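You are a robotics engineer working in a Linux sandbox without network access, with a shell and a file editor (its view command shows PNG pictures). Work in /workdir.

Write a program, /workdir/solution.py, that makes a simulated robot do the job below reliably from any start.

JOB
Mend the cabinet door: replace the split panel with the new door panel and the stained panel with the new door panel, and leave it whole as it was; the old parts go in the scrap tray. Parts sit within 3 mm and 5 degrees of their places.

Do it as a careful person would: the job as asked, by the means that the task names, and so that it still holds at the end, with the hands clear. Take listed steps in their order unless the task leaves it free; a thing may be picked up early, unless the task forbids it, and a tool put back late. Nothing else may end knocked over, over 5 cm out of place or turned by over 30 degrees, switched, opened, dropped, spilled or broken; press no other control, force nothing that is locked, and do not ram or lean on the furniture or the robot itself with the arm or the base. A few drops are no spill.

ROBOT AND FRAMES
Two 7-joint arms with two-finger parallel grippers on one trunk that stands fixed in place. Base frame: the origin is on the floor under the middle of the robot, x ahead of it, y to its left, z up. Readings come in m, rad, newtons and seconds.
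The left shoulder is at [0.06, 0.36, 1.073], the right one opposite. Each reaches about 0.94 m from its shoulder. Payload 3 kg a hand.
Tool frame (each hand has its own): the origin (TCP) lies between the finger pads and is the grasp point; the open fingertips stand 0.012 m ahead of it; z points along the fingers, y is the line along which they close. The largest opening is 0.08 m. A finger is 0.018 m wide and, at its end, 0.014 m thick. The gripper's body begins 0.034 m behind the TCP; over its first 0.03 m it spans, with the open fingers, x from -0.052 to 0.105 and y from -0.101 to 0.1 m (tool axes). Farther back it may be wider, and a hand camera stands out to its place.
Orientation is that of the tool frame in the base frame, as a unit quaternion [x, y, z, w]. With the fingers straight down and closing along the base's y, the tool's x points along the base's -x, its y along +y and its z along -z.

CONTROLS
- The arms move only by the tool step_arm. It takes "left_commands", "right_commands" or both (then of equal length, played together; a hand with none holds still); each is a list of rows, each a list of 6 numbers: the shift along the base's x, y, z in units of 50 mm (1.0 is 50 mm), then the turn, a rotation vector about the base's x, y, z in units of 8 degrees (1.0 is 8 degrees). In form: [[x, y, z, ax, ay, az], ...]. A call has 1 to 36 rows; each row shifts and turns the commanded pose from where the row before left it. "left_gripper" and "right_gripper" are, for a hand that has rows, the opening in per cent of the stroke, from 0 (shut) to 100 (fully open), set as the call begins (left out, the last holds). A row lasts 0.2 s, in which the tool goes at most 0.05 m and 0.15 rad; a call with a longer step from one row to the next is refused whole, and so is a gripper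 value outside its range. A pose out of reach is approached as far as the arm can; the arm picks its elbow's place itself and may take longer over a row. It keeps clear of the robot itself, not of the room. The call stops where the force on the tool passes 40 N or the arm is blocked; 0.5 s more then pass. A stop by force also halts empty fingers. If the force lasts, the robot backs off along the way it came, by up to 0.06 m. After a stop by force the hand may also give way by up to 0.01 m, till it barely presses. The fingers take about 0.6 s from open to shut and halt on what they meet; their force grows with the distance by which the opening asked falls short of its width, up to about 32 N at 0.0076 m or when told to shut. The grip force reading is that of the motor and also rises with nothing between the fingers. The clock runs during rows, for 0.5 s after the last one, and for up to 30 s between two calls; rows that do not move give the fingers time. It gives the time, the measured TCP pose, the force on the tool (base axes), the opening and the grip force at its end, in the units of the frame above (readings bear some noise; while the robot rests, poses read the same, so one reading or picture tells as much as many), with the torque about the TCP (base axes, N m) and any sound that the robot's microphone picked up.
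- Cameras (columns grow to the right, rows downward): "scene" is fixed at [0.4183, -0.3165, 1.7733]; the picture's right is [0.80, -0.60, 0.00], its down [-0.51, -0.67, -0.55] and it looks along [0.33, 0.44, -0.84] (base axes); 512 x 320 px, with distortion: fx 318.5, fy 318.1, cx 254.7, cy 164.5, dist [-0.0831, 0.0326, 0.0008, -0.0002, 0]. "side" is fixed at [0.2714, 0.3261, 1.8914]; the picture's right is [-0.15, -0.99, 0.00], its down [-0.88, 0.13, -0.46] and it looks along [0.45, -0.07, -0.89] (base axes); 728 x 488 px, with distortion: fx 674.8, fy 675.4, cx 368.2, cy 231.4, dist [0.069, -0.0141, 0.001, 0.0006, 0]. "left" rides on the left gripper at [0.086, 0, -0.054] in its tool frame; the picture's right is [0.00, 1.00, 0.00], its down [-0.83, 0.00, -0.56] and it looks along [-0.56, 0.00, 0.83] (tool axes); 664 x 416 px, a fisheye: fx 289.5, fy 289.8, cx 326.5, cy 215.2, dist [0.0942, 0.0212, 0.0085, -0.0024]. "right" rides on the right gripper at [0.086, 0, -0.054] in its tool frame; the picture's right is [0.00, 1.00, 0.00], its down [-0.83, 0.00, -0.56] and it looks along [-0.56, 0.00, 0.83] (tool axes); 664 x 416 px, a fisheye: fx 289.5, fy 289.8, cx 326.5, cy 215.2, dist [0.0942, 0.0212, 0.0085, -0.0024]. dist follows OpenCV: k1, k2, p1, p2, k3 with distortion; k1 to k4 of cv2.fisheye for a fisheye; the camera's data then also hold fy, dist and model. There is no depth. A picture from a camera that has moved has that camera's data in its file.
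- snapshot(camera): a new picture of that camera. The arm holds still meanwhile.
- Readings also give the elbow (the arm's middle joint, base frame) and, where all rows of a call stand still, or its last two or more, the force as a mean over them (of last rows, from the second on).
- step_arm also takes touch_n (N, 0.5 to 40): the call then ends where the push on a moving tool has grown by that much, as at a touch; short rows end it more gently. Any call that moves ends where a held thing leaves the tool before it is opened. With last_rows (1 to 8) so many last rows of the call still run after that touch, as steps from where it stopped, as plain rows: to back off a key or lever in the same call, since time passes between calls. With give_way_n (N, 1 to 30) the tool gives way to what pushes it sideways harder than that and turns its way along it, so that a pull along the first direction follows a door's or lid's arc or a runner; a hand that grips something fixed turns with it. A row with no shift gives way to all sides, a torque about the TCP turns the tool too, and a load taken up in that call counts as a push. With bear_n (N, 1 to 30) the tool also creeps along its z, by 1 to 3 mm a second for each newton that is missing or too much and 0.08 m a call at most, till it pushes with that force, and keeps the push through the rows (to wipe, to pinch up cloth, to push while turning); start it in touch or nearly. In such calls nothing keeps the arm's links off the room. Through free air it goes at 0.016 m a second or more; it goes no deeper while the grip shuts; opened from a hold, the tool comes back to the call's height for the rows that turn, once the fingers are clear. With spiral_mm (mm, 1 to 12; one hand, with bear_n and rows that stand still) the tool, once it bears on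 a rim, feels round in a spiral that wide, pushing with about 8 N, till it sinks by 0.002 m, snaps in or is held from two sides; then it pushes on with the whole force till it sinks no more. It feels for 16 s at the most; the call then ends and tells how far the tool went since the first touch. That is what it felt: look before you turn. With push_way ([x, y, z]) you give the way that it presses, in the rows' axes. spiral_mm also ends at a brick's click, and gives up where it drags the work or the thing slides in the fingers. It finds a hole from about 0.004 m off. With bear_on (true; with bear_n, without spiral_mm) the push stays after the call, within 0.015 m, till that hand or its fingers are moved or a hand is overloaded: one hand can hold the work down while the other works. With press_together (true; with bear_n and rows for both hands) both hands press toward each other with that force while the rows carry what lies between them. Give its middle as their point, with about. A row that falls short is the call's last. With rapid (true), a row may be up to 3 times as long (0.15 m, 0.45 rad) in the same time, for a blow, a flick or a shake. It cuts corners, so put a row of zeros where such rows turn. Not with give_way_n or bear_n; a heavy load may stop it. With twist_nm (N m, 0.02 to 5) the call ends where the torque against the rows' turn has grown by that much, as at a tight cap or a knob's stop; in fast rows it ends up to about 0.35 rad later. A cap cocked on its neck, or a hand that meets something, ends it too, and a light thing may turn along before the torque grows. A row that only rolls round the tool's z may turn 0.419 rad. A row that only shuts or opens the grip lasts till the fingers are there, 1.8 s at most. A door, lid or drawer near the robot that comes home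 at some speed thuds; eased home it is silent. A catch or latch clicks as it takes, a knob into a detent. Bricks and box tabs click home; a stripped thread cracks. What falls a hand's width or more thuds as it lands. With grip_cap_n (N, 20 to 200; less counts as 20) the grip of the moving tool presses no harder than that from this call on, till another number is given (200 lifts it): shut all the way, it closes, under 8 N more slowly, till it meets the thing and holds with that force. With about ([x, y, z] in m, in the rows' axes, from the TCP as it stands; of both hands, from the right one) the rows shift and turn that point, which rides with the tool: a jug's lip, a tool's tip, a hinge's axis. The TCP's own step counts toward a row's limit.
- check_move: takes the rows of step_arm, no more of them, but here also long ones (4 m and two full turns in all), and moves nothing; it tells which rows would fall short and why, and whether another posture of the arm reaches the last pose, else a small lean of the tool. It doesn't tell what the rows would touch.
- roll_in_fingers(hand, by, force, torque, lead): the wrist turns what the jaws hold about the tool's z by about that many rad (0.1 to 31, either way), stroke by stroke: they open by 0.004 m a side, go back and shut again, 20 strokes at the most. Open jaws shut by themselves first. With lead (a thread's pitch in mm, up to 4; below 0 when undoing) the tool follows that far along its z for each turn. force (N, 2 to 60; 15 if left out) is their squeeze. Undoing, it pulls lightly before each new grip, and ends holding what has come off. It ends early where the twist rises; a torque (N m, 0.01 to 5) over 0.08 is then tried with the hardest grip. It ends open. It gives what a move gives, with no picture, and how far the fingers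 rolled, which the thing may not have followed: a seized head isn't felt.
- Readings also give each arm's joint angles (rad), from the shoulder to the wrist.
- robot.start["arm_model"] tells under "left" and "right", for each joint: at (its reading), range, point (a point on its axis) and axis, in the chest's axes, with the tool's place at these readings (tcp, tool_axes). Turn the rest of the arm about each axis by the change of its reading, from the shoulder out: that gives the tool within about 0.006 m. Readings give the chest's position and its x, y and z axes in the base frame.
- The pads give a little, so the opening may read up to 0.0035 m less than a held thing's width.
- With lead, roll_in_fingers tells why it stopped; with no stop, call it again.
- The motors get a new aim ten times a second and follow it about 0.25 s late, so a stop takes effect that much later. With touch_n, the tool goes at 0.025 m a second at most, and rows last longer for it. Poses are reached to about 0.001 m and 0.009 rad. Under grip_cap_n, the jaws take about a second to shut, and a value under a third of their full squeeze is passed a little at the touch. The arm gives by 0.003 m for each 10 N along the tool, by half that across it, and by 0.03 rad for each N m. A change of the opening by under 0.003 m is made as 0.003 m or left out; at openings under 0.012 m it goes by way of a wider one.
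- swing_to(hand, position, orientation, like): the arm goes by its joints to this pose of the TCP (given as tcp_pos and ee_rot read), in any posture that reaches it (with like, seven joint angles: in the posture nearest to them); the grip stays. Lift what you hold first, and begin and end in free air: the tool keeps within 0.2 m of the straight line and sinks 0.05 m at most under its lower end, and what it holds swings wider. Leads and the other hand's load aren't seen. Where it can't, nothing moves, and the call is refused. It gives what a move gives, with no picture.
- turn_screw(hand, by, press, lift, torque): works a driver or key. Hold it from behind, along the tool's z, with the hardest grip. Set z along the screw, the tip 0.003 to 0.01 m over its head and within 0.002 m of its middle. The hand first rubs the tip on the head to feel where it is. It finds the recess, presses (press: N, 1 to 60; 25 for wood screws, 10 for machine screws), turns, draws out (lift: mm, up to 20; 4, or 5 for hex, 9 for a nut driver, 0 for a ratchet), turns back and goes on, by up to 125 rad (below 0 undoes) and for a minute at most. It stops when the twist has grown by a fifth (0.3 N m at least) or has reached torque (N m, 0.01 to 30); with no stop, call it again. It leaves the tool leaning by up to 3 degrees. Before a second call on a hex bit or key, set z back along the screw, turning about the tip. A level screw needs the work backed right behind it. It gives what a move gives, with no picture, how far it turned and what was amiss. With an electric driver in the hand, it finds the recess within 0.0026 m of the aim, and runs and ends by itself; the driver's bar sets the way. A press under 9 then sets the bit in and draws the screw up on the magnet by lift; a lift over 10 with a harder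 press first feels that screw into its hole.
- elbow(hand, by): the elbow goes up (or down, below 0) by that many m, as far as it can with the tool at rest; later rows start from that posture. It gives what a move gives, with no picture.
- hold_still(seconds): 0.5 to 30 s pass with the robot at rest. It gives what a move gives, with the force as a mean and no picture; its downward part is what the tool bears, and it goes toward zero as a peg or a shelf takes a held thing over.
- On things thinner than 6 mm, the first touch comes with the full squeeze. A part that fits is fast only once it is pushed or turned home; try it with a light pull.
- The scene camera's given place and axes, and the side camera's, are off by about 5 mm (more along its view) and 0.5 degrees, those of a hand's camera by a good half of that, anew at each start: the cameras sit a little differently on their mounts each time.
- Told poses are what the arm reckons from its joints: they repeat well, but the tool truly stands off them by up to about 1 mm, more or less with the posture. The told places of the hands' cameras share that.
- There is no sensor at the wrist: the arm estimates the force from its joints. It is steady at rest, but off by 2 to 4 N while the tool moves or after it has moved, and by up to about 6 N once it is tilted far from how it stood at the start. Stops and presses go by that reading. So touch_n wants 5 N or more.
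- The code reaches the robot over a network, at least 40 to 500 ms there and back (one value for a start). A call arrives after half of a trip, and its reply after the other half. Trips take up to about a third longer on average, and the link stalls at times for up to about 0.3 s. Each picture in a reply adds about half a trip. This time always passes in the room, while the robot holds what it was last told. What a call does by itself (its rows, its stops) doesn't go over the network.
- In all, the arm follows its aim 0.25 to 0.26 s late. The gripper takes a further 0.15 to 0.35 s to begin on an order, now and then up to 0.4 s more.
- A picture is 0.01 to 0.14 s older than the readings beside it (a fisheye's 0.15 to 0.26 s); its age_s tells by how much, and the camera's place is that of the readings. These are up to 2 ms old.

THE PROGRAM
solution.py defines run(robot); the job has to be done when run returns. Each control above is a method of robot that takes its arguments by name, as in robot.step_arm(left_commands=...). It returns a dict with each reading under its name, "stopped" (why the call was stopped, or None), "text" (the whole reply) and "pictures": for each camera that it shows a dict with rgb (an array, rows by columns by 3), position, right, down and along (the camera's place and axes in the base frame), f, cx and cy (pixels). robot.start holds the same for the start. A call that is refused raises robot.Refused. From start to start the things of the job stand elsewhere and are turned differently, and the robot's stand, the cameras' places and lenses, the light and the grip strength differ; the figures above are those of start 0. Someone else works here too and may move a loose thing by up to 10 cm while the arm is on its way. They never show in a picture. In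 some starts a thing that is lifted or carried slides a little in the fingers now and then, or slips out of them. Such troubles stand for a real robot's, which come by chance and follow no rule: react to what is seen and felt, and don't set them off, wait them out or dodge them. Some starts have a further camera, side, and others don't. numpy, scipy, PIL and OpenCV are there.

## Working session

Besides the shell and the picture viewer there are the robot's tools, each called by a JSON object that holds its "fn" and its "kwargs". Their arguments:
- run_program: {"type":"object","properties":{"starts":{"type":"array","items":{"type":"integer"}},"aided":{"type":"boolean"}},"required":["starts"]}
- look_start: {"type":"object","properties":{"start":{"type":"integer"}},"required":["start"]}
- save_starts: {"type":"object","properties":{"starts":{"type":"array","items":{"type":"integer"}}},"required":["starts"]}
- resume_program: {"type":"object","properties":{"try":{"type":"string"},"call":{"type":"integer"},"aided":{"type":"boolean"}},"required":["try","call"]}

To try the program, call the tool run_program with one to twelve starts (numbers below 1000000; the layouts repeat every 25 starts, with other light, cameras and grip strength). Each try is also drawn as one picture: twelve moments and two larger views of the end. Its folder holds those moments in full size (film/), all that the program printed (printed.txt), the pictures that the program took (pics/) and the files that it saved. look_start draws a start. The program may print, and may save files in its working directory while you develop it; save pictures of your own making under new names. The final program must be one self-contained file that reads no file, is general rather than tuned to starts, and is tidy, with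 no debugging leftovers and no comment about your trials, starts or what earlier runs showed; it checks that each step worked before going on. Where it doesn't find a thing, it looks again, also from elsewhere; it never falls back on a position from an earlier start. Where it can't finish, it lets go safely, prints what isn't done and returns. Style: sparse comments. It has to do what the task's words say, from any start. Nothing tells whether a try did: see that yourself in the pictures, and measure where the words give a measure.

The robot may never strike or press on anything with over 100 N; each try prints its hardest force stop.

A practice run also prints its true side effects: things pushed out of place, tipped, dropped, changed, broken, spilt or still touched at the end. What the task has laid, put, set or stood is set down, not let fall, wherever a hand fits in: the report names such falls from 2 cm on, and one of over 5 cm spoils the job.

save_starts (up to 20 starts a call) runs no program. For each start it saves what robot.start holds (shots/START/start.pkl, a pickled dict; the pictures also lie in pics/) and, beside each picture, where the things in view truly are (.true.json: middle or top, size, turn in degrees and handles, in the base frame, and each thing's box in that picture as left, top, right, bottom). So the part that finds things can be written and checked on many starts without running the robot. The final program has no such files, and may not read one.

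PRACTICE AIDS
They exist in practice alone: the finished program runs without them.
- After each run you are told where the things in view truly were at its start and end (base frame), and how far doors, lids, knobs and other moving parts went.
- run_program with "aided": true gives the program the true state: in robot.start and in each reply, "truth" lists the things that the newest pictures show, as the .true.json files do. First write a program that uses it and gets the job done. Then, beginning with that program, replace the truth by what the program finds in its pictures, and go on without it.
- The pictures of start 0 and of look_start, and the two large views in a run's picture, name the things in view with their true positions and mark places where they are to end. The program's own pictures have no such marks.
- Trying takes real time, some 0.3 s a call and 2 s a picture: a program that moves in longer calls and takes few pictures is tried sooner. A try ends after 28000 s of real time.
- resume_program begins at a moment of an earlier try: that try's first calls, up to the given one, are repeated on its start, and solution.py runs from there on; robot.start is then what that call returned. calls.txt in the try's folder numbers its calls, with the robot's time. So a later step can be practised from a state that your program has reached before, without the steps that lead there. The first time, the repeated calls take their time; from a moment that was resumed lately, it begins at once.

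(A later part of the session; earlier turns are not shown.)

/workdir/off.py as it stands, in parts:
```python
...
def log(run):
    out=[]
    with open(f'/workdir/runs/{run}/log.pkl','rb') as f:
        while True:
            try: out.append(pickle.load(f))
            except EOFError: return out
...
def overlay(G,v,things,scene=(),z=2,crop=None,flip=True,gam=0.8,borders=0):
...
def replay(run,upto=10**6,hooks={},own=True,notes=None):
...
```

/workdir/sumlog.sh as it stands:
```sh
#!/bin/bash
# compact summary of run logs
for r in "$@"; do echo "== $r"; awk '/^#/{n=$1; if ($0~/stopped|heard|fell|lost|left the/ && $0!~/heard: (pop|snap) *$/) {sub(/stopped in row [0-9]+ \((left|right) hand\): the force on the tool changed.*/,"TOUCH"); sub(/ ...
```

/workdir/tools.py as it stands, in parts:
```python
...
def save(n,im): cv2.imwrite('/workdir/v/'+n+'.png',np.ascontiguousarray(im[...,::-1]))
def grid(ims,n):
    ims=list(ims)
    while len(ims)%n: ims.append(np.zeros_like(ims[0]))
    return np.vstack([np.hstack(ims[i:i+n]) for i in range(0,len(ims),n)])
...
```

{"fn": "run_program", "kwargs": {"starts": [1,2,3,4,5,6], "aided": true}}

```text
start 1: the program ran to its end; ended at 393 s after 183 calls; force stops 0; side effects: door rail is still touched; picture: runs/013_start1/film.png
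truly, at the start (base frame, m): door rail middle [0.71, 0.29, 0.911], turned -90.0 degrees; door panel middle [0.723, 0.619, 0.802], turned -105.0 degrees; door panel middle [0.781, 0.603, 0.802], turned -105.0 degrees; door panel middle [0.71, 0.189, 0.841], turned -90.0 degrees; walnut peg middle [0.7, 0.449, 0.911], turned -90.0 degrees; walnut peg middle [0.7, 0.131, 0.911], turned -90.0 degrees; split panel middle [0.71, 0.391, 0.841], turned -90.0 degrees; stained panel middle [0.71, 0.29, 0.841], turned -90.0 degrees; scrap tray inside top [0.72, -0.099, 0.746], turned -108.0 degrees; scrap tray middle [0.72, -0.099, 0.757], turned -108.0 degrees
truly, at the end (base frame, m): door rail middle [0.71, 0.287, 0.959], turned -90.0 degrees; door panel middle [0.71, 0.39, 0.841], turned -90.0 degrees; door panel middle [0.71, 0.288, 0.841], turned -90.0 degrees; door panel middle [0.711, 0.188, 0.841], turned -90.0 degrees; walnut peg middle [0.63, 0.406, 0.747], turned -90.0 degrees; walnut peg middle [0.631, 0.172, 0.747], turned -90.0 degrees; split panel middle [0.759, -0.061, 0.752], turned 71.0 degrees; stained panel middle [0.73, -0.151, 0.752], turned -108.0 degrees; scrap tray inside top [0.72, -0.099, 0.746], turned -108.0 degrees; panelled door frame middle [0.71, 0.289, 0.842], turned -90.0 degrees; panel stand middle [0.752, 0.611, 0.764], turned -105.0 degrees; scrap tray middle [0.72, -0.099, 0.757], turned -108.0 degrees
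Not done: the part caught on its way in.

start 2: the program ran to its end; ended at 287 s after 124 calls; force stops 3, the hardest at 48 N; side effects: door panel2 is still touched; picture: runs/013_start2/film.png
truly, at the start (base frame, m): door rail middle [0.71, 0.29, 0.911], turned -90.0 degrees; door panel middle [0.688, 0.573, 0.802], turned -105.0 degrees; door panel middle [0.746, 0.557, 0.802], turned -105.0 degrees; door panel middle [0.71, 0.189, 0.841], turned -90.0 degrees; walnut peg middle [0.7, 0.449, 0.911], turned -90.0 degrees; walnut peg middle [0.7, 0.131, 0.911], turned -90.0 degrees; split panel middle [0.71, 0.391, 0.841], turned -90.0 degrees; stained panel middle [0.71, 0.29, 0.841], turned -90.0 degrees; scrap tray inside top [0.702, -0.037, 0.746], turned -107.0 degrees; scrap tray middle [0.702, -0.037, 0.757], turned -107.0 degrees; panelled door frame middle [0.71, 0.29, 0.842], turned -90.0 degrees; leaflet middle [0.958, -0.017, 0.873], turned -90.0 degrees
truly, at the end (base frame, m): door rail middle [0.588, 0.29, 0.761], turned -90.0 degrees; door panel middle [0.71, 0.392, 0.841], turned -90.0 degrees; door panel middle [0.712, 0.26, 0.95], turned -90.0 degrees; door panel middle [0.71, 0.189, 0.841], turned -90.0 degrees; walnut peg middle [0.629, 0.413, 0.747], turned -90.0 degrees; walnut peg middle [0.629, 0.174, 0.747], turned -90.0 degrees; split panel middle [0.726, -0.045, 0.752], turned 71.0 degrees; stained panel middle [0.711, -0.101, 0.758], turned -106.0 degrees; scrap tray inside top [0.702, -0.037, 0.746], turned -107.0 degrees; panelled door frame middle [0.71, 0.291, 0.842], turned -90.0 degrees; panel stand middle [0.717, 0.565, 0.764], turned -105.0 degrees; scrap tray middle [0.702, -0.037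, 0.757], turned -107.0 degrees; leaflet middle [0.958, -0.017, 0.873], turned -90.0 degrees
Not done: the arm did not get where it was sent.

start 3: the program ran to its end; ended at 515 s after 257 calls; force stops 0; side effects: none; picture: runs/013_start3/film.png
truly, at the start (base frame, m): door rail middle [0.71, 0.29, 0.911], turned -90.0 degrees; door panel middle [0.685, 0.587, 0.802], turned -69.0 degrees; door panel middle [0.741, 0.609, 0.802], turned -69.0 degrees; door panel middle [0.71, 0.189, 0.841], turned -90.0 degrees; walnut peg middle [0.7, 0.449, 0.911], turned -90.0 degrees; walnut peg middle [0.7, 0.131, 0.911], turned -90.0 degrees; split panel middle [0.71, 0.391, 0.841], turned -90.0 degrees; stained panel middle [0.71, 0.29, 0.841], turned -90.0 degrees; scrap tray inside top [0.712, -0.067, 0.746], turned -117.0 degrees; scrap tray middle [0.712, -0.067, 0.757], turned -117.0 degrees; panelled door frame middle [0.71, 0.29, 0.842], turned -90.0 degrees
truly, at the end (base frame, m): door rail middle [0.71, 0.289, 0.911], turned -90.0 degrees; door panel middle [0.709, 0.39, 0.841], turned -90.0 degrees; door panel middle [0.709, 0.289, 0.841], turned -90.0 degrees; door panel middle [0.71, 0.188, 0.841], turned -90.0 degrees; walnut peg middle [0.699, 0.448, 0.911], turned -90.0 degrees; walnut peg middle [0.7, 0.13, 0.911], turned -91.0 degrees; split panel middle [0.757, -0.04, 0.752], turned 63.0 degrees; stained panel middle [0.714, -0.12, 0.752], turned -117.0 degrees; scrap tray inside top [0.712, -0.067, 0.746], turned -117.0 degrees; panelled door frame middle [0.71, 0.289, 0.842], turned -90.0 degrees; panel stand middle [0.713, 0.598, 0.764], turned -69.0 degrees

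start 4: the program ran to its end; ended at 143 s after 66 calls; force stops 0; side effects: door split is still touched; picture: runs/013_start4/film.png
truly, at the start (base frame, m): door rail middle [0.71, 0.24, 0.911], turned -90.0 degrees; door panel middle [0.631, 0.537, 0.802], turned -119.0 degrees; door panel middle [0.684, 0.509, 0.802], turned -119.0 degrees; door panel middle [0.71, 0.139, 0.841], turned -90.0 degrees; walnut peg middle [0.7, 0.399, 0.911], turned -90.0 degrees; walnut peg middle [0.7, 0.081, 0.911], turned -90.0 degrees; split panel middle [0.71, 0.341, 0.841], turned -90.0 degrees; stained panel middle [0.71, 0.24, 0.841], turned -90.0 degrees; scrap tray inside top [0.745, -0.09, 0.746], turned -82.0 degrees
truly, at the end (base frame, m): door rail middle [0.589, 0.24, 0.761], turned -90.0 degrees; door panel middle [0.631, 0.537, 0.802], turned -119.0 degrees; door panel middle [0.684, 0.509, 0.802], turned -119.0 degrees; door panel middle [0.71, 0.139, 0.841], turned -90.0 degrees; walnut peg middle [0.631, 0.323, 0.747], turned -90.0 degrees; walnut peg middle [0.629, 0.124, 0.747], turned -90.0 degrees; split panel middle [0.71, 0.341, 0.993], turned -90.0 degrees; stained panel middle [0.71, 0.24, 0.841], turned -90.0 degrees; scrap tray inside top [0.745, -0.09, 0.746], turned -82.0 degrees; panelled door frame middle [0.71, 0.24, 0.842], turned -90.0 degrees; panel stand middle [0.657, 0.523, 0.764], turned -119.0 degrees
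Not done: the scrap tray is out of reach.

start 5: the program ran to its end; ended at 560 s after 250 calls; force stops 0; side effects: none; picture: runs/013_start5/film.png
truly, at the start (base frame, m): door rail middle [0.71, 0.29, 0.911], turned -90.0 degrees; door panel middle [0.639, 0.554, 0.802], turned -78.0 degrees; door panel middle [0.698, 0.566, 0.802], turned -78.0 degrees; door panel middle [0.71, 0.189, 0.841], turned -90.0 degrees; walnut peg middle [0.7, 0.449, 0.911], turned -90.0 degrees; walnut peg middle [0.7, 0.131, 0.911], turned -90.0 degrees; split panel middle [0.71, 0.391, 0.841], turned -90.0 degrees; stained panel middle [0.71, 0.29, 0.841], turned -90.0 degrees; scrap tray inside top [0.789, -0.047, 0.746], turned -75.0 degrees; panel stand middle [0.668, 0.56, 0.764], turned -78.0 degrees; panelled door frame middle [0.71, 0.29, 0.842], turned -90.0 degrees
truly, at the end (base frame, m): door rail middle [0.71, 0.289, 0.911], turned -90.0 degrees; door panel middle [0.71, 0.39, 0.841], turned -90.0 degrees; door panel middle [0.711, 0.289, 0.841], turned -90.0 degrees; door panel middle [0.711, 0.189, 0.841], turned -90.0 degrees; walnut peg middle [0.7, 0.448, 0.911], turned -90.0 degrees; walnut peg middle [0.7, 0.13, 0.911], turned -91.0 degrees; split panel middle [0.814, -0.04, 0.752], turned 103.0 degrees; stained panel middle [0.801, 0.017, 0.758], turned -75.0 degrees; scrap tray inside top [0.789, -0.047, 0.746], turned -75.0 degrees; panelled door frame middle [0.71, 0.289, 0.842], turned -90.0 degrees; panel stand middle [0.669, 0.56, 0.764], turned -78.0 degrees

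start 6: the program ran to its end; ended at 126 s after 59 calls; force stops 0; side effects: door split is still touched; picture: runs/013_start6/film.png
truly, at the start (base frame, m): door rail middle [0.71, 0.29, 0.911], turned -90.0 degrees; door panel middle [0.646, 0.574, 0.802], turned -61.0 degrees; door panel middle [0.698, 0.603, 0.802], turned -61.0 degrees; door panel middle [0.71, 0.189, 0.841], turned -90.0 degrees; walnut peg middle [0.7, 0.449, 0.911], turned -90.0 degrees; walnut peg middle [0.7, 0.131, 0.911], turned -90.0 degrees; split panel middle [0.71, 0.391, 0.841], turned -90.0 degrees; stained panel middle [0.71, 0.29, 0.841], turned -90.0 degrees; scrap tray inside top [0.692, -0.076, 0.746], turned -73.0 degrees; panel stand middle [0.672, 0.588, 0.764], turned -61.0 degrees; panelled door frame middle [0.71, 0.29, 0.842], turned -90.0 degrees
truly, at the end (base frame, m): door rail middle [0.588, 0.291, 0.761], turned -90.0 degrees; door panel middle [0.646, 0.574, 0.802], turned -61.0 degrees; door panel middle [0.698, 0.603, 0.802], turned -61.0 degrees; door panel middle [0.71, 0.189, 0.841], turned -90.0 degrees; walnut peg middle [0.627, 0.367, 0.747], turned -90.0 degrees; walnut peg middle [0.628, 0.174, 0.747], turned -90.0 degrees; split panel middle [0.709, 0.391, 0.993], turned -90.0 degrees; stained panel middle [0.71, 0.29, 0.841], turned -90.0 degrees; scrap tray inside top [0.692, -0.076, 0.746], turned -73.0 degrees; panelled door frame middle [0.71, 0.29, 0.842], turned -90.0 degrees; panel stand middle [0.672, 0.588, 0.764], turned -61.0 degrees
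Not done: the scrap tray is out of reach.
```

```bash
cd /workdir; ./sumlog.sh 013_start1 013_start2 013_start4 013_start6 | grep -v "^#[0-9]* marks" | head -120
```

```text
== 013_start1
#22 gauge 0.48 9 [ 0.8 -0.1 0.1 -0. 0.9 -0.1]
#33 gauge 0.47 9 [ 0.9 -0.1 0.5 -0. 3.8 -0.1]
#44 gauge 0.81 1 [-0.1 0.1 -0.9 -0.3 -0. -0.3]
#59 gauge 0.54 9 [ 0.2 0.9 0.5 -0.3 0.2 0.1]
#82 gauge 0.43 9 [-0. -0.3 -0.5 -2. -0.4 -0.3]
#84 186s shove:837<feed:967<fit_panel:992 l [0.7099, 0.3899, 0.9762] F [0.2, 0.7, -2.1] g 0.0114 TOUCH
#84 feed short 99.1
#85 MISS fit_panel the part caught on its way in
#90 gauge 0.49 9 [-0.2 0.9 1.8 2.2 0. -0.1]
#94 feed short 0.4
#108 gauge 0.62 9 [-0.2 1.3 1. -0.7 -0.2 -0. ]
#129 gauge 0.6 9 [-0.3 -0. 1.6 -0.1 -0.1 0.2]
#132 300s shove:837<feed:967<fit_panel:992 l [0.7105, 0.2883, 0.8765] F [0.6, 2.0, 0.7] g 0.0114 TOUCH
#132 feed short 1.5
#145 gauge 0.71 1 [-0.1 4. 1.8 -0.2 -0.1 -0.3]
#147 331s shove:837<feed:967<fit_rail:1004 l [0.7101, 0.2869, 0.9383] F [0.6, 3.3, -0.2] g 0.0209 TOUCH
#147 feed short 28.5
#148 MISS fit_rail the part caught on its way in
#154 gauge 0.72 1 [ 0. -0.1 -0.3 -5.2 -0. -0. ]
#156 347s shove:837<feed:967<fit_rail:1004 l [0.7113, 0.2868, 0.9396] F [-0.7, 4.0, 0.4] g 0.0209 TOUCH
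#156 feed short 29.8
#157 MISS fit_rail the part caught on its way in
#163 gauge 0.72 1 [-0. -0.2 -0.1 -4.6 -0. -0. ]
#165 363s shove:837<feed:967<fit_rail:1004 l [0.7086, 0.2848, 0.9469] F [0.7, 2.6, -1.1] g 0.0209 TOUCH
#165 feed short 37.3
#166 MISS fit_rail the part caught on its way in
#172 gauge 0.7 9 [ 0. 0.2 -0.2 -2.9 -0. 0. ]
#174 378s shove:837<feed:967<fit_rail:1004 l [0.7117, 0.2854, 0.9505] F [-0.5, 0.4, 0.3] g 0.0209 TOUCH
#174 feed short 40.9
#175 MISS fit_rail the part caught on its way in
#180 gauge 0.74 1 [ 0. 0.3 0. 0. -0.1 -0. ]
#182 392s shove:837<feed:967<fit_rail:1004 l [0.7076, 0.2851, 0.9497] F [-0.2, 0.8, -2.8] g 0.0209 TOUCH
#182 feed short 40.1
#183 MISS fit_rail the part caught on its way in
Not done: the part caught on its way in.
== 013_start2
#22 gauge 0.49 9 [ 1.5 0.2 -0.8 -0. -1.2 0.1]
#33 gauge 0.33 9 [ 1.1 0.1 -1.2 0. -0.1 0.1]
#44 gauge 0.74 1 [ 0.3 0. -0.7 0.2 0.1 0. ]
#59 gauge 0.53 9 [ 0.1 -1.5 0.4 -0.1 -0. 0.1]
#81 gauge 0.5 9 [-0. -1.3 2.8 1.1 -0.1 -0.1]
#85 206s shove:837<feed:967<fit_panel:992 l [0.7096, 0.3929, 0.8751] F [-1.3, -0.5, 0.8] g 0.0115 TOUCH
#85 feed short 1.7
#97 gauge 0.63 9 [ 0.1 -1.8 1.2 0.2 -0.4 -0.3]
#116 278s travel:546<go:659<bring:842 l [0.7117, 0.292, 1.0053] F [-1.8, 0.2, 0.8] g 0.005 stopped in row 2 (left hand): the force on the tool passed its limit at 44 N (t
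#116 MISS fit_panel the arm did not get where it was sent
#119 MISS fit_panel the arm did not get where it was sent
#120 282s travel:546<go:659<bring:842 l [0.712, 0.2914, 1.0049] F [-1.8, 0.4, 3.5] g 0.005 stopped in row 2 (left hand): the force on the tool passed its limit at 48 N (t
#120 MISS fit_panel the arm did not get where it was sent
#123 MISS fit_panel the arm did not get where it was sent
#124 287s travel:546<go:659<bring:842 l [0.7108, 0.2902, 1.0043] F [-0.4, -0.3, 1.9] g 0.005 stopped in row 2 (left hand): the force on the tool passed its limit at 44 N 
#124 MISS fit_panel the arm did not get where it was sent
Not done: the arm did not get where it was sent.
== 013_start4
#18 36s grasp:828<draw_peg:876 l [0.6904, 0.4003, 0.9263] F [-0.8, 1.9, 1.7] g 0.036 TOUCH
#20 MISS draw_peg the fingers missed the part
#27 gauge 0.58 9 [ 0.1 0.3 0.6 -0. 0.1 0.2]
#39 gauge 0.59 9 [ 1.4 0.1 -1.8 -0. -0.8 0.1]
#50 gauge 0.8 1 [ 0.3 -0.1 0.3 0.4 0.1 -0. ]
#66 gauge 0.59 9 [-0.3 -0.4 -0.8 1.6 -0.4 -0.2]
Not done: the scrap tray is out of reach.
== 013_start6
#21 gauge 0.6 9 [ 3.1 0.3 -0.6 0. 0. 0.2]
#33 gauge 0.56 9 [ 2. 0.3 -0.9 -0. -1.6 0.1]
#44 gauge 0.8 1 [ 0.4 -0.4 -0.4 0.3 0.2 -0.1]
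#59 gauge 0.45 9 [ 0.1 -1.3 -1. 1.2 -0.1 0.1]
Not done: the scrap tray is out of reach.
```

```bash
cd /workdir && cat > /tmp/t19.py <<'E'
import sys,time; sys.path.insert(0,'/workdir')
from off import *
ims=[]
run=sys.argv[1]
def g(G,J,R,o,views):
    r=o(views)
    if J.held.solids is G['RAIL'] and len(views)==2:
        T={t['name']:t for t in R.L[R.n-2].get('truth',[])}
        print(R.n,round(r,2),'rail',G['mm'](J.held.pose),'door',G['mm'](J.frame.pose),[ (k,T[k]['centre']) for k in T if k in('door rail','panelled door frame')])
        if len(ims)<2:
          for v in views:
            ims.append(overlay(G,v,[J.held,J.frame],J.things,z=2,borders=3))
    return r
replay(run,hooks={'gauge':g})
save('a',grid(ims,1))
E
python3 /tmp/t19.py 013_start1; sed -n '/^#13[3-9]/,/^#148/p' runs/013_start1/log.txt | cut -c1-150
```

```text
145 0.71 rail [709.1 293.  967.9  -0.3  -0.    0.2] door [709.8 289.2 840.6   0.    0.    0.3] [('door rail', [0.709, 0.292, 0.969]), ('panelled door frame', [0.71, 0.289, 0.842])]
154 0.72 rail [709.7 289.4 966.9  -5.1  -0.4   0.2] door [709.8 289.2 840.6   0.    0.    0.3] [('door rail', [0.71, 0.288, 0.968]), ('panelled door frame', [0.71, 0.289, 0.842])]
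163 0.72 rail [709.6 287.5 967.   -4.   -0.1   0.4] door [709.8 289.2 840.6   0.    0.    0.3] [('door rail', [0.71, 0.287, 0.968]), ('panelled door frame', [0.71, 0.289, 0.842])]
172 0.7 rail [709.1 289.1 966.7  -2.9   0.1   0.2] door [709.8 289.2 840.6   0.    0.    0.3] [('door rail', [0.709, 0.288, 0.968]), ('panelled door frame', [0.71, 0.289, 0.842])]
180 0.74 rail [709.4 288.7 967.8   0.4   0.1   0.3] door [709.8 289.2 840.6   0.    0.    0.3] [('door rail', [0.709, 0.287, 0.969]), ('panelled door frame', [0.71, 0.289, 0.842])]
replay ended Trouble(Miss('the part caught on its way in'))
#133 301s grip:555<let_go:848<feed:974 l [0.7105, 0.2883, 0.8765] F [1.2, 1.1, 0.4] g 0.0315
#134 303s travel:546<let_go:849<feed:974 l [0.7104, 0.2785, 0.9206] F [0.4, 0.5, -3.5] g 0.0315
#135 306s travel:546<go:659<approach:753 l [0.5866, 0.288, 0.8608] F [0.4, 1.5, 1.0] g 0.0444
#137 309s travel:546<grasp:827<fit_rail:1001 l [0.5859, 0.2859, 0.7906] F [0.2, 1.8, -0.3] g 0.0444
#138 311s grasp:828<fit_rail:1001<persist:816 l [0.5856, 0.2856, 0.7602] F [-1.0, -0.1, 0.5] g 0.0444
#139 314s grip:555<grasp:828<fit_rail:1001 l [0.5858, 0.2857, 0.7605] F [-0.7, 0.1, 0.5] g 0.0209
#140 315s shove:837<fit_rail:1002<persist:816 l [0.5853, 0.2859, 0.7888] F [0.5, 1.2, -2.3] g 0.0209
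#141 318s travel:546<go:659<bring:842 l [0.7098, 0.2892, 0.9682] F [-0.5, 1.5, -2.9] g 0.0209
#142 322s travel:546<inspect:790<feed:964 r [0.5207, 0.1779, 1.0603] F [-0.4, -3.8, 0.9] g 0.0801
#145 327s travel:546<inspect:792<feed:964 r [0.3614, -0.2602, 1.1203] F [2.1, -1.1, 1.9] g 0.0801
eye [[258, 302], [25, 44], [25, 44]] [ 0.8  2.8  0.9  0.   0.  -0. ]
gauge 0.71 1 [-0.1  4.   1.8 -0.2 -0.1 -0.3]
#146 328s travel:546<feed:966<fit_rail:1004 l [0.7099, 0.2849, 0.9565] F [0.9, 0.1, -1.6] g 0.0209
#147 331s shove:837<feed:967<fit_rail:1004 l [0.7101, 0.2869, 0.9383] F [0.6, 3.3, -0.2] g 0.0209 stopped in row 9 (left hand): the force on the tool 
feed short 28.5
#148 333s shove:837<feed:971<fit_rail:1004 l [0.7099, 0.2834, 0.9579] F [-0.8, 0.8, -2.3] g 0.0209
```

View /workdir/v/a.png

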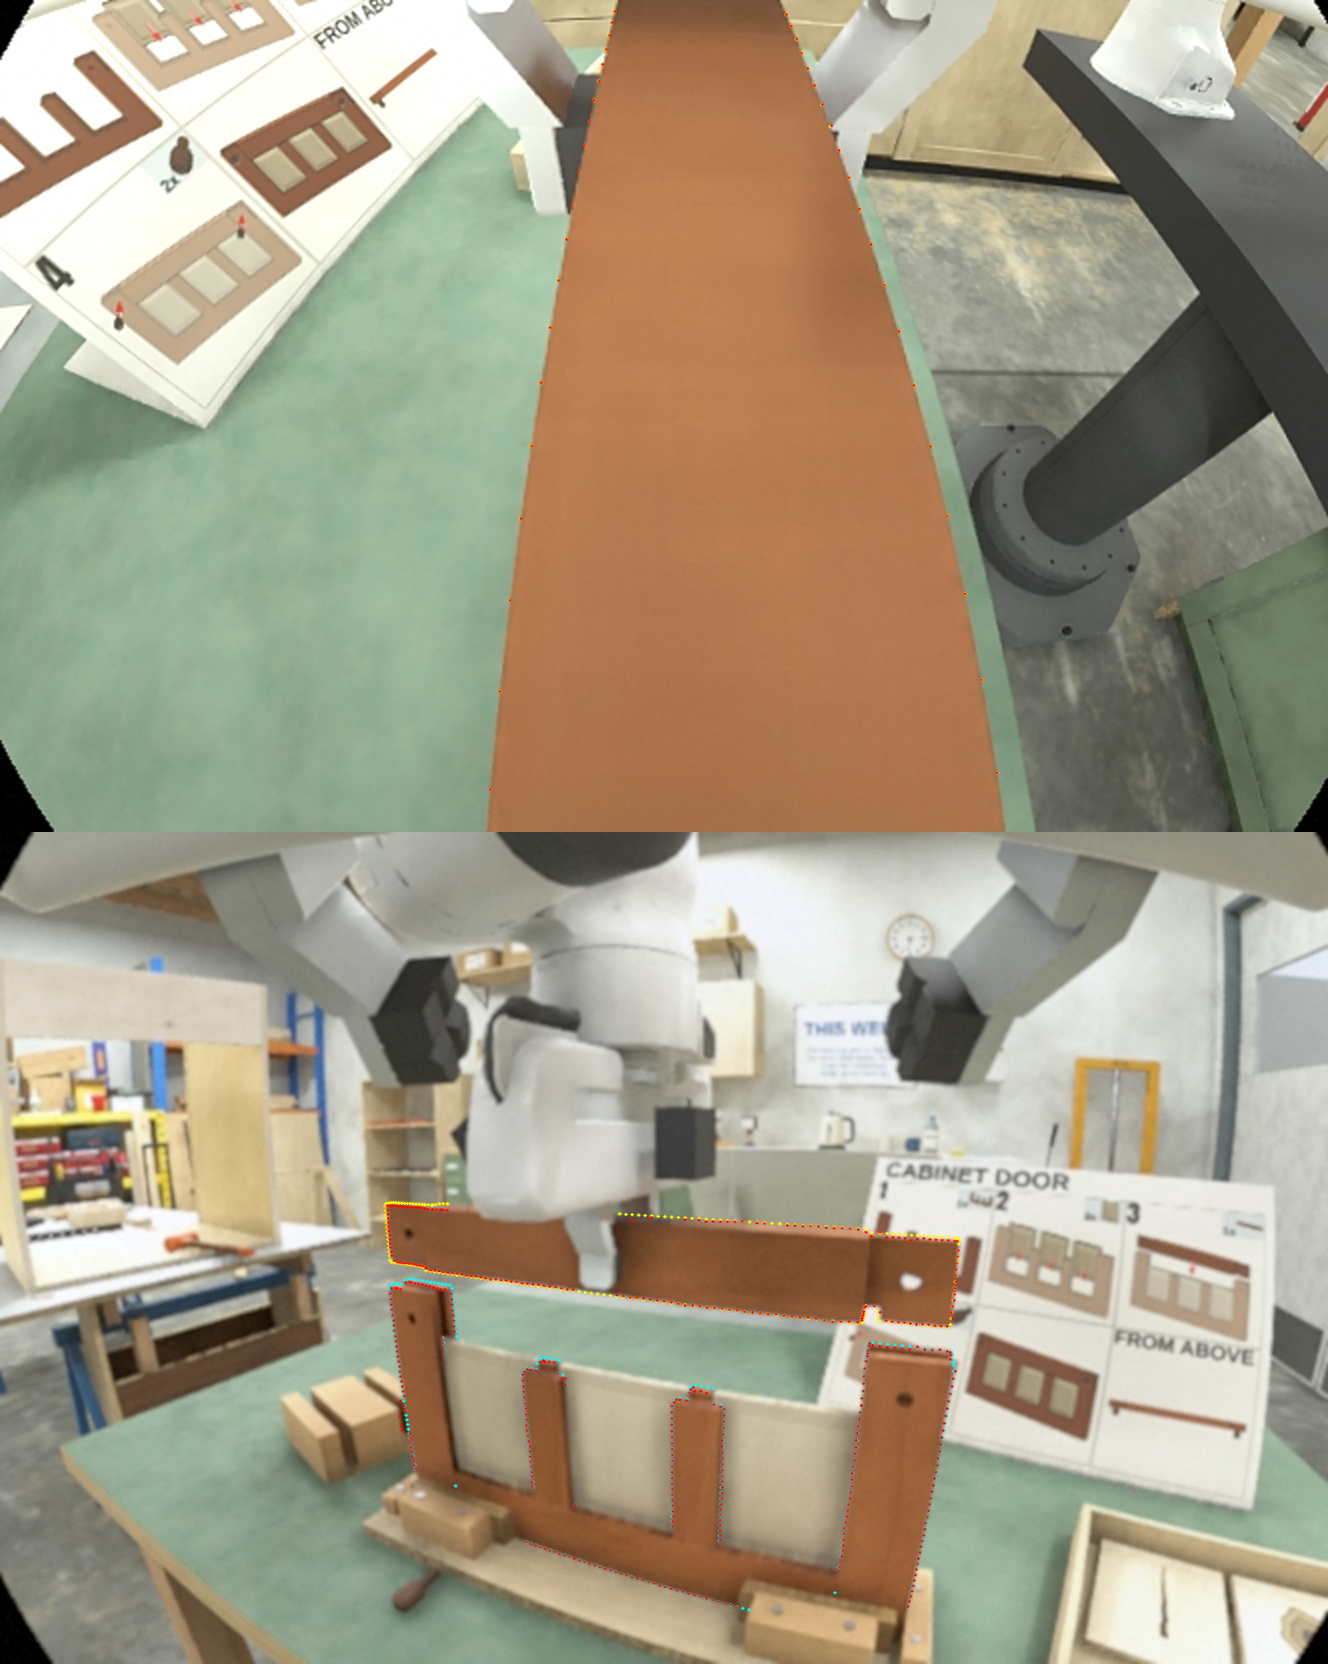

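```bash
cd /workdir && sed -n '/^#107/,/^#117/p' runs/013_start2/log.txt | cut -c1-150; python3 - <<'E'
from off import *
L=log('013_start2')
for i in range(108,124):
    e=L[i]
    print(i+1,e['control'],[(t['name'],t.get('centre'),t['yaw']) for t in e.get('truth',[]) if t['name']=='door panel'][:3] if e['control']=='snapshot' else '')
print(L[115]['text'])
print(L[146-62]['text'][-700:])
ims=[np.ascontiguousarray(list(L[i]['pictures'].values())[0]['rgb'][::-1,::-1]) for i in range(108,124) if L[i]['control']=='snapshot']
save('a',grid(ims,2))
E
```

```text
109 snapshot [('door panel', [0.71, 0.392, 0.841], -90.0), ('door panel', [0.746, 0.557, 0.802], -105.0), ('door panel', [0.71, 0.19, 0.841], -89.0)]
110 step_arm 
111 step_arm 
112 step_arm 
113 step_arm 
114 step_arm 
115 step_arm 
116 step_arm 
117 step_arm 
118 step_arm 
119 step_arm 
120 step_arm 
121 step_arm 
122 step_arm 
123 step_arm 
124 step_arm 
clock: 277.5
left_tcp_pos: [0.7117, 0.292, 1.0053]
left_ee_rot: [0.703, 0.703, 0.074, -0.075]
left_contact_force: [-1.8, 0.2, 0.8]
left_ft_torque: [-0.18, -0.34, 0.31]
left_finger_gap: 0.005
left_grasp_force: 45.0
left_joint angles: [-0.541, 0.562, 0.853, 1.656, -0.661, 1.232, -1.059]
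left_elbow: [0.276, 0.417, 1.312]
right_tcp_pos: [0.3594, -0.2602, 1.1211]
right_ee_rot: [-0.168, 0.97, 0.033, 0.174]
right_contact_force: [1.2, -0.8, -2.5]
right_ft_torque: [0.15, -0.02, 0.1]
right_finger_gap: 0.0799
right_grasp_force: 0.1
right_joint angles: [0.29, -1.042, 0.024, 2.873, 0.047, 0.955, -0.058]
right_elbow: [-0.162, -0.424, 1.3029]
left joints allow a turn about the tool's z of: [2.793, -3.316]
chest position: [0.0001, -0.0, 1.073]
chest axes: [[1.0, 0.0, 0.0], [0.0, 1.0, 0.0], [0.0, 0.0, 1.0]]
stops so far: 1, the hardest at 44 N
stopped in row 2 (left hand): the force on the tool passed its limit at 44 N (the readings are from after the stop); the commanded pose is now the measured one
.988, -1.077]
left_elbow: [0.2951, 0.472, 1.2709]
right_tcp_pos: [0.3593, -0.2604, 1.1209]
right_ee_rot: [-0.168, 0.97, 0.03, 0.173]
right_contact_force: [0.6, 0.8, -1.4]
right_ft_torque: [-0.01, -0.02, -0.07]
right_finger_gap: 0.0799
right_grasp_force: 0.0
right_joint angles: [0.332, -1.038, -0.014, 2.871, -0.005, 0.958, -0.019]
right_elbow: [-0.158, -0.436, 1.3039]
left joints allow a turn about the tool's z of: [2.618, -4.189]
chest position: [-0.0002, 0.0001, 1.073]
chest axes: [[1.0, 0.0, 0.0], [0.0, 1.0, 0.0], [0.0, 0.0, 1.0]]
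stopped in row 26 (left hand): the force on the tool changed by as much as was asked; the commanded pose now lies on the row's line, as far along as the tool got
```

View /workdir/runs/013_start2/film.png

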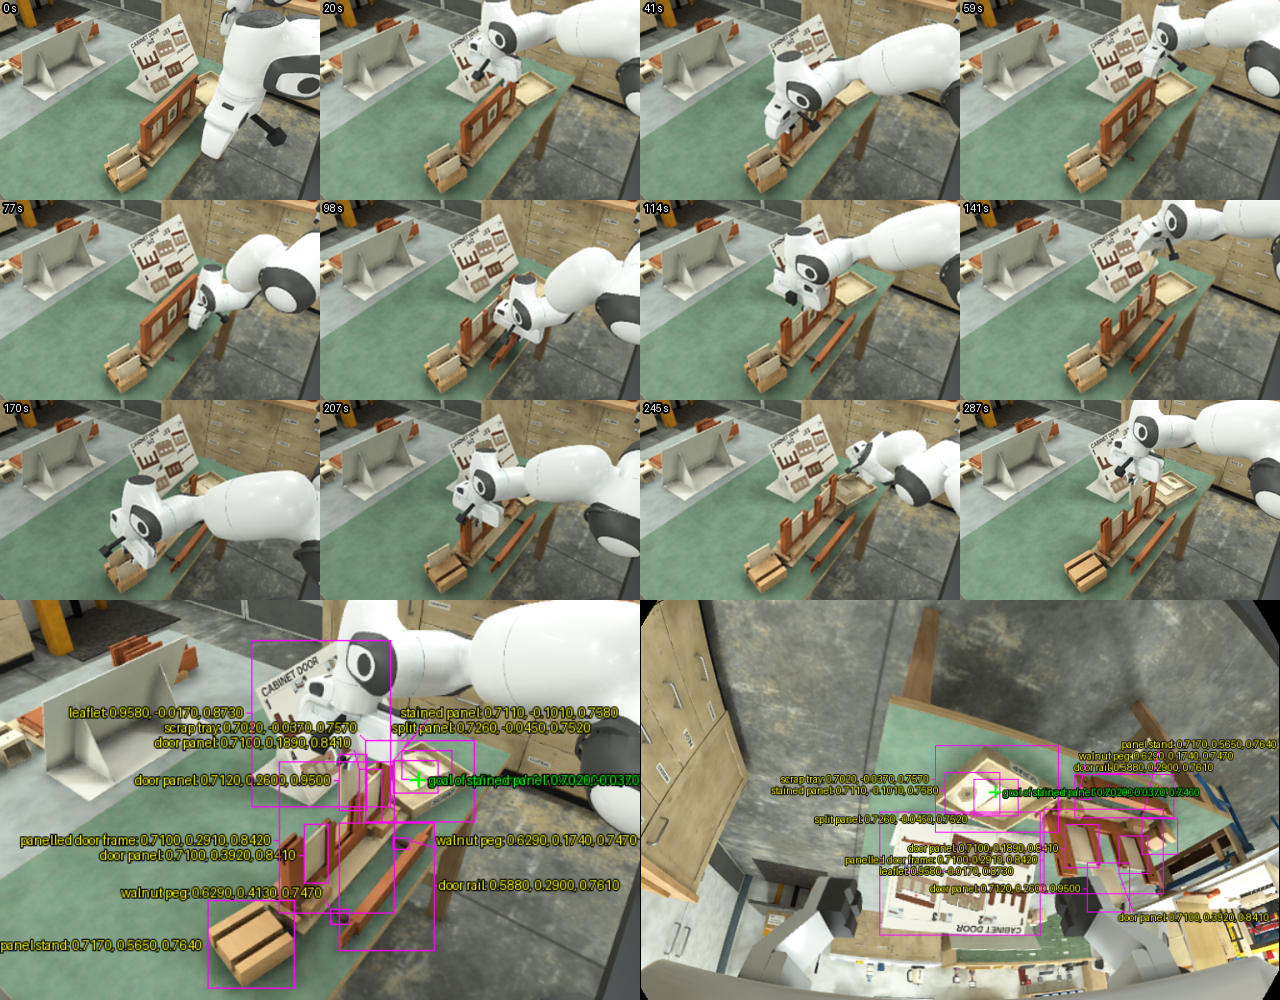

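```bash
cd /workdir && tail -22 runs/013_start2/log.txt | cut -c1-150 | head -14;  python3 - <<'E'
from off import *
L=log('013_start2')
for i in range(110,117):
    e=L[i]
    print(i+1,len(e['args']['left_commands']),e['left_grasp_force'],e['left_ft_torque'],[(t['name'],t.get('centre'),t['yaw']) for t in e.get('truth',[]) if t['name']=='door panel'][:3])
print((np.array(L[114]['args']['left_commands'])*[50,50,50,8,8,8]).round(1))
E
```

```text
#108 262s travel:546<go:659<approach:753 l [0.742, 0.5461, 0.8859] F [0.1, -0.8, 1.0] g 0.0343
spare [[116, 139]] [30.1  0.3 62.4  0.   0.1  0. ] [   0.     0.    36.5 -121.  -121.   -12.7]
#110 264s travel:546<grasp:827<fit_panel:988 l [0.7433, 0.5506, 0.8667] F [-0.5, 0.2, 3.0] g 0.0343
#111 266s grasp:828<fit_panel:988<persist:816 l [0.7457, 0.5567, 0.8375] F [-0.9, -1.0, 0.0] g 0.0343
#112 268s grip:555<grasp:828<fit_panel:988 l [0.7457, 0.557, 0.8374] F [-0.8, 0.0, 0.1] g 0.0115
#113 271s shove:837<fit_panel:989<persist:816 l [0.7454, 0.5563, 0.8894] F [-0.6, 0.4, -1.1] g 0.0048
#114 275s travel:546<go:659<bring:842 l [0.7101, 0.2912, 1.0069] F [-1.4, 4.6, 16.3] g 0.005
#115 276s travel:546<go:659<bring:842 l [0.7109, 0.293, 1.006] F [-2.8, 8.8, 29.4] g 0.005
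#116 278s travel:546<go:659<bring:842 l [0.7117, 0.292, 1.0053] F [-1.8, 0.2, 0.8] g 0.005 stopped in row 2 (left hand): the force on the tool passed 
MISS fit_panel the arm did not get where it was sent
#117 279s travel:546<go:659<bring:842 l [0.7106, 0.2921, 1.0053] F [-1.2, 4.0, 11.5] g 0.005
#118 280s travel:546<go:659<bring:842 l [0.7107, 0.2924, 1.005] F [-0.3, 8.3, 22.8] g 0.005
#119 281s travel:546<go:659<bring:842 l [0.7096, 0.292, 1.0051] F [0.0, 13.7, 34.2] g 0.005
MISS fit_panel the arm did not get where it was sent
111 8 0.0 [0.0, -0.04, 0.32] [('door panel', [0.71, 0.392, 0.841], -90.0), ('door panel', [0.746, 0.557, 0.802], -105.0), ('door panel', [0.71, 0.19, 0.841], -89.0)]
112 4 44.6 [-0.17, -0.14, 0.42] [('door panel', [0.71, 0.392, 0.841], -90.0), ('door panel', [0.746, 0.557, 0.802], -105.0), ('door panel', [0.71, 0.19, 0.841], -89.0)]
113 7 45.0 [0.06, -0.09, 0.25] [('door panel', [0.71, 0.392, 0.841], -90.0), ('door panel', [0.742, 0.541, 0.822], -105.0), ('door panel', [0.71, 0.19, 0.841], -89.0)]
114 17 45.3 [0.07, -0.14, 0.2] [('door panel', [0.71, 0.392, 0.841], -90.0), ('door panel', [0.711, 0.263, 0.95], -90.0), ('door panel', [0.71, 0.189, 0.841], -89.0)]
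115 2 44.6 [0.05, -0.33, 0.34] [('door panel', [0.71, 0.392, 0.841], -90.0), ('door panel', [0.711, 0.264, 0.95], -90.0), ('door panel', [0.71, 0.189, 0.841], -89.0)]
116 2 45.0 [-0.18, -0.34, 0.31] [('door panel', [0.71, 0.392, 0.841], -90.0), ('door panel', [0.712, 0.262, 0.95], -90.0), ('door panel', [0.71, 0.189, 0.841], -89.0)]
117 2 44.4 [-0.14, -0.37, 0.44] [('door panel', [0.71, 0.392, 0.841], -90.0), ('door panel', [0.712, 0.262, 0.95], -90.0), ('door panel', [0.71, 0.189, 0.841], -89.0)]
[[-0.7 -1.1 -7.7  0.1  0.2 -0. ]
 [ 0.   0.   0.   0.   0.   0. ]]
```

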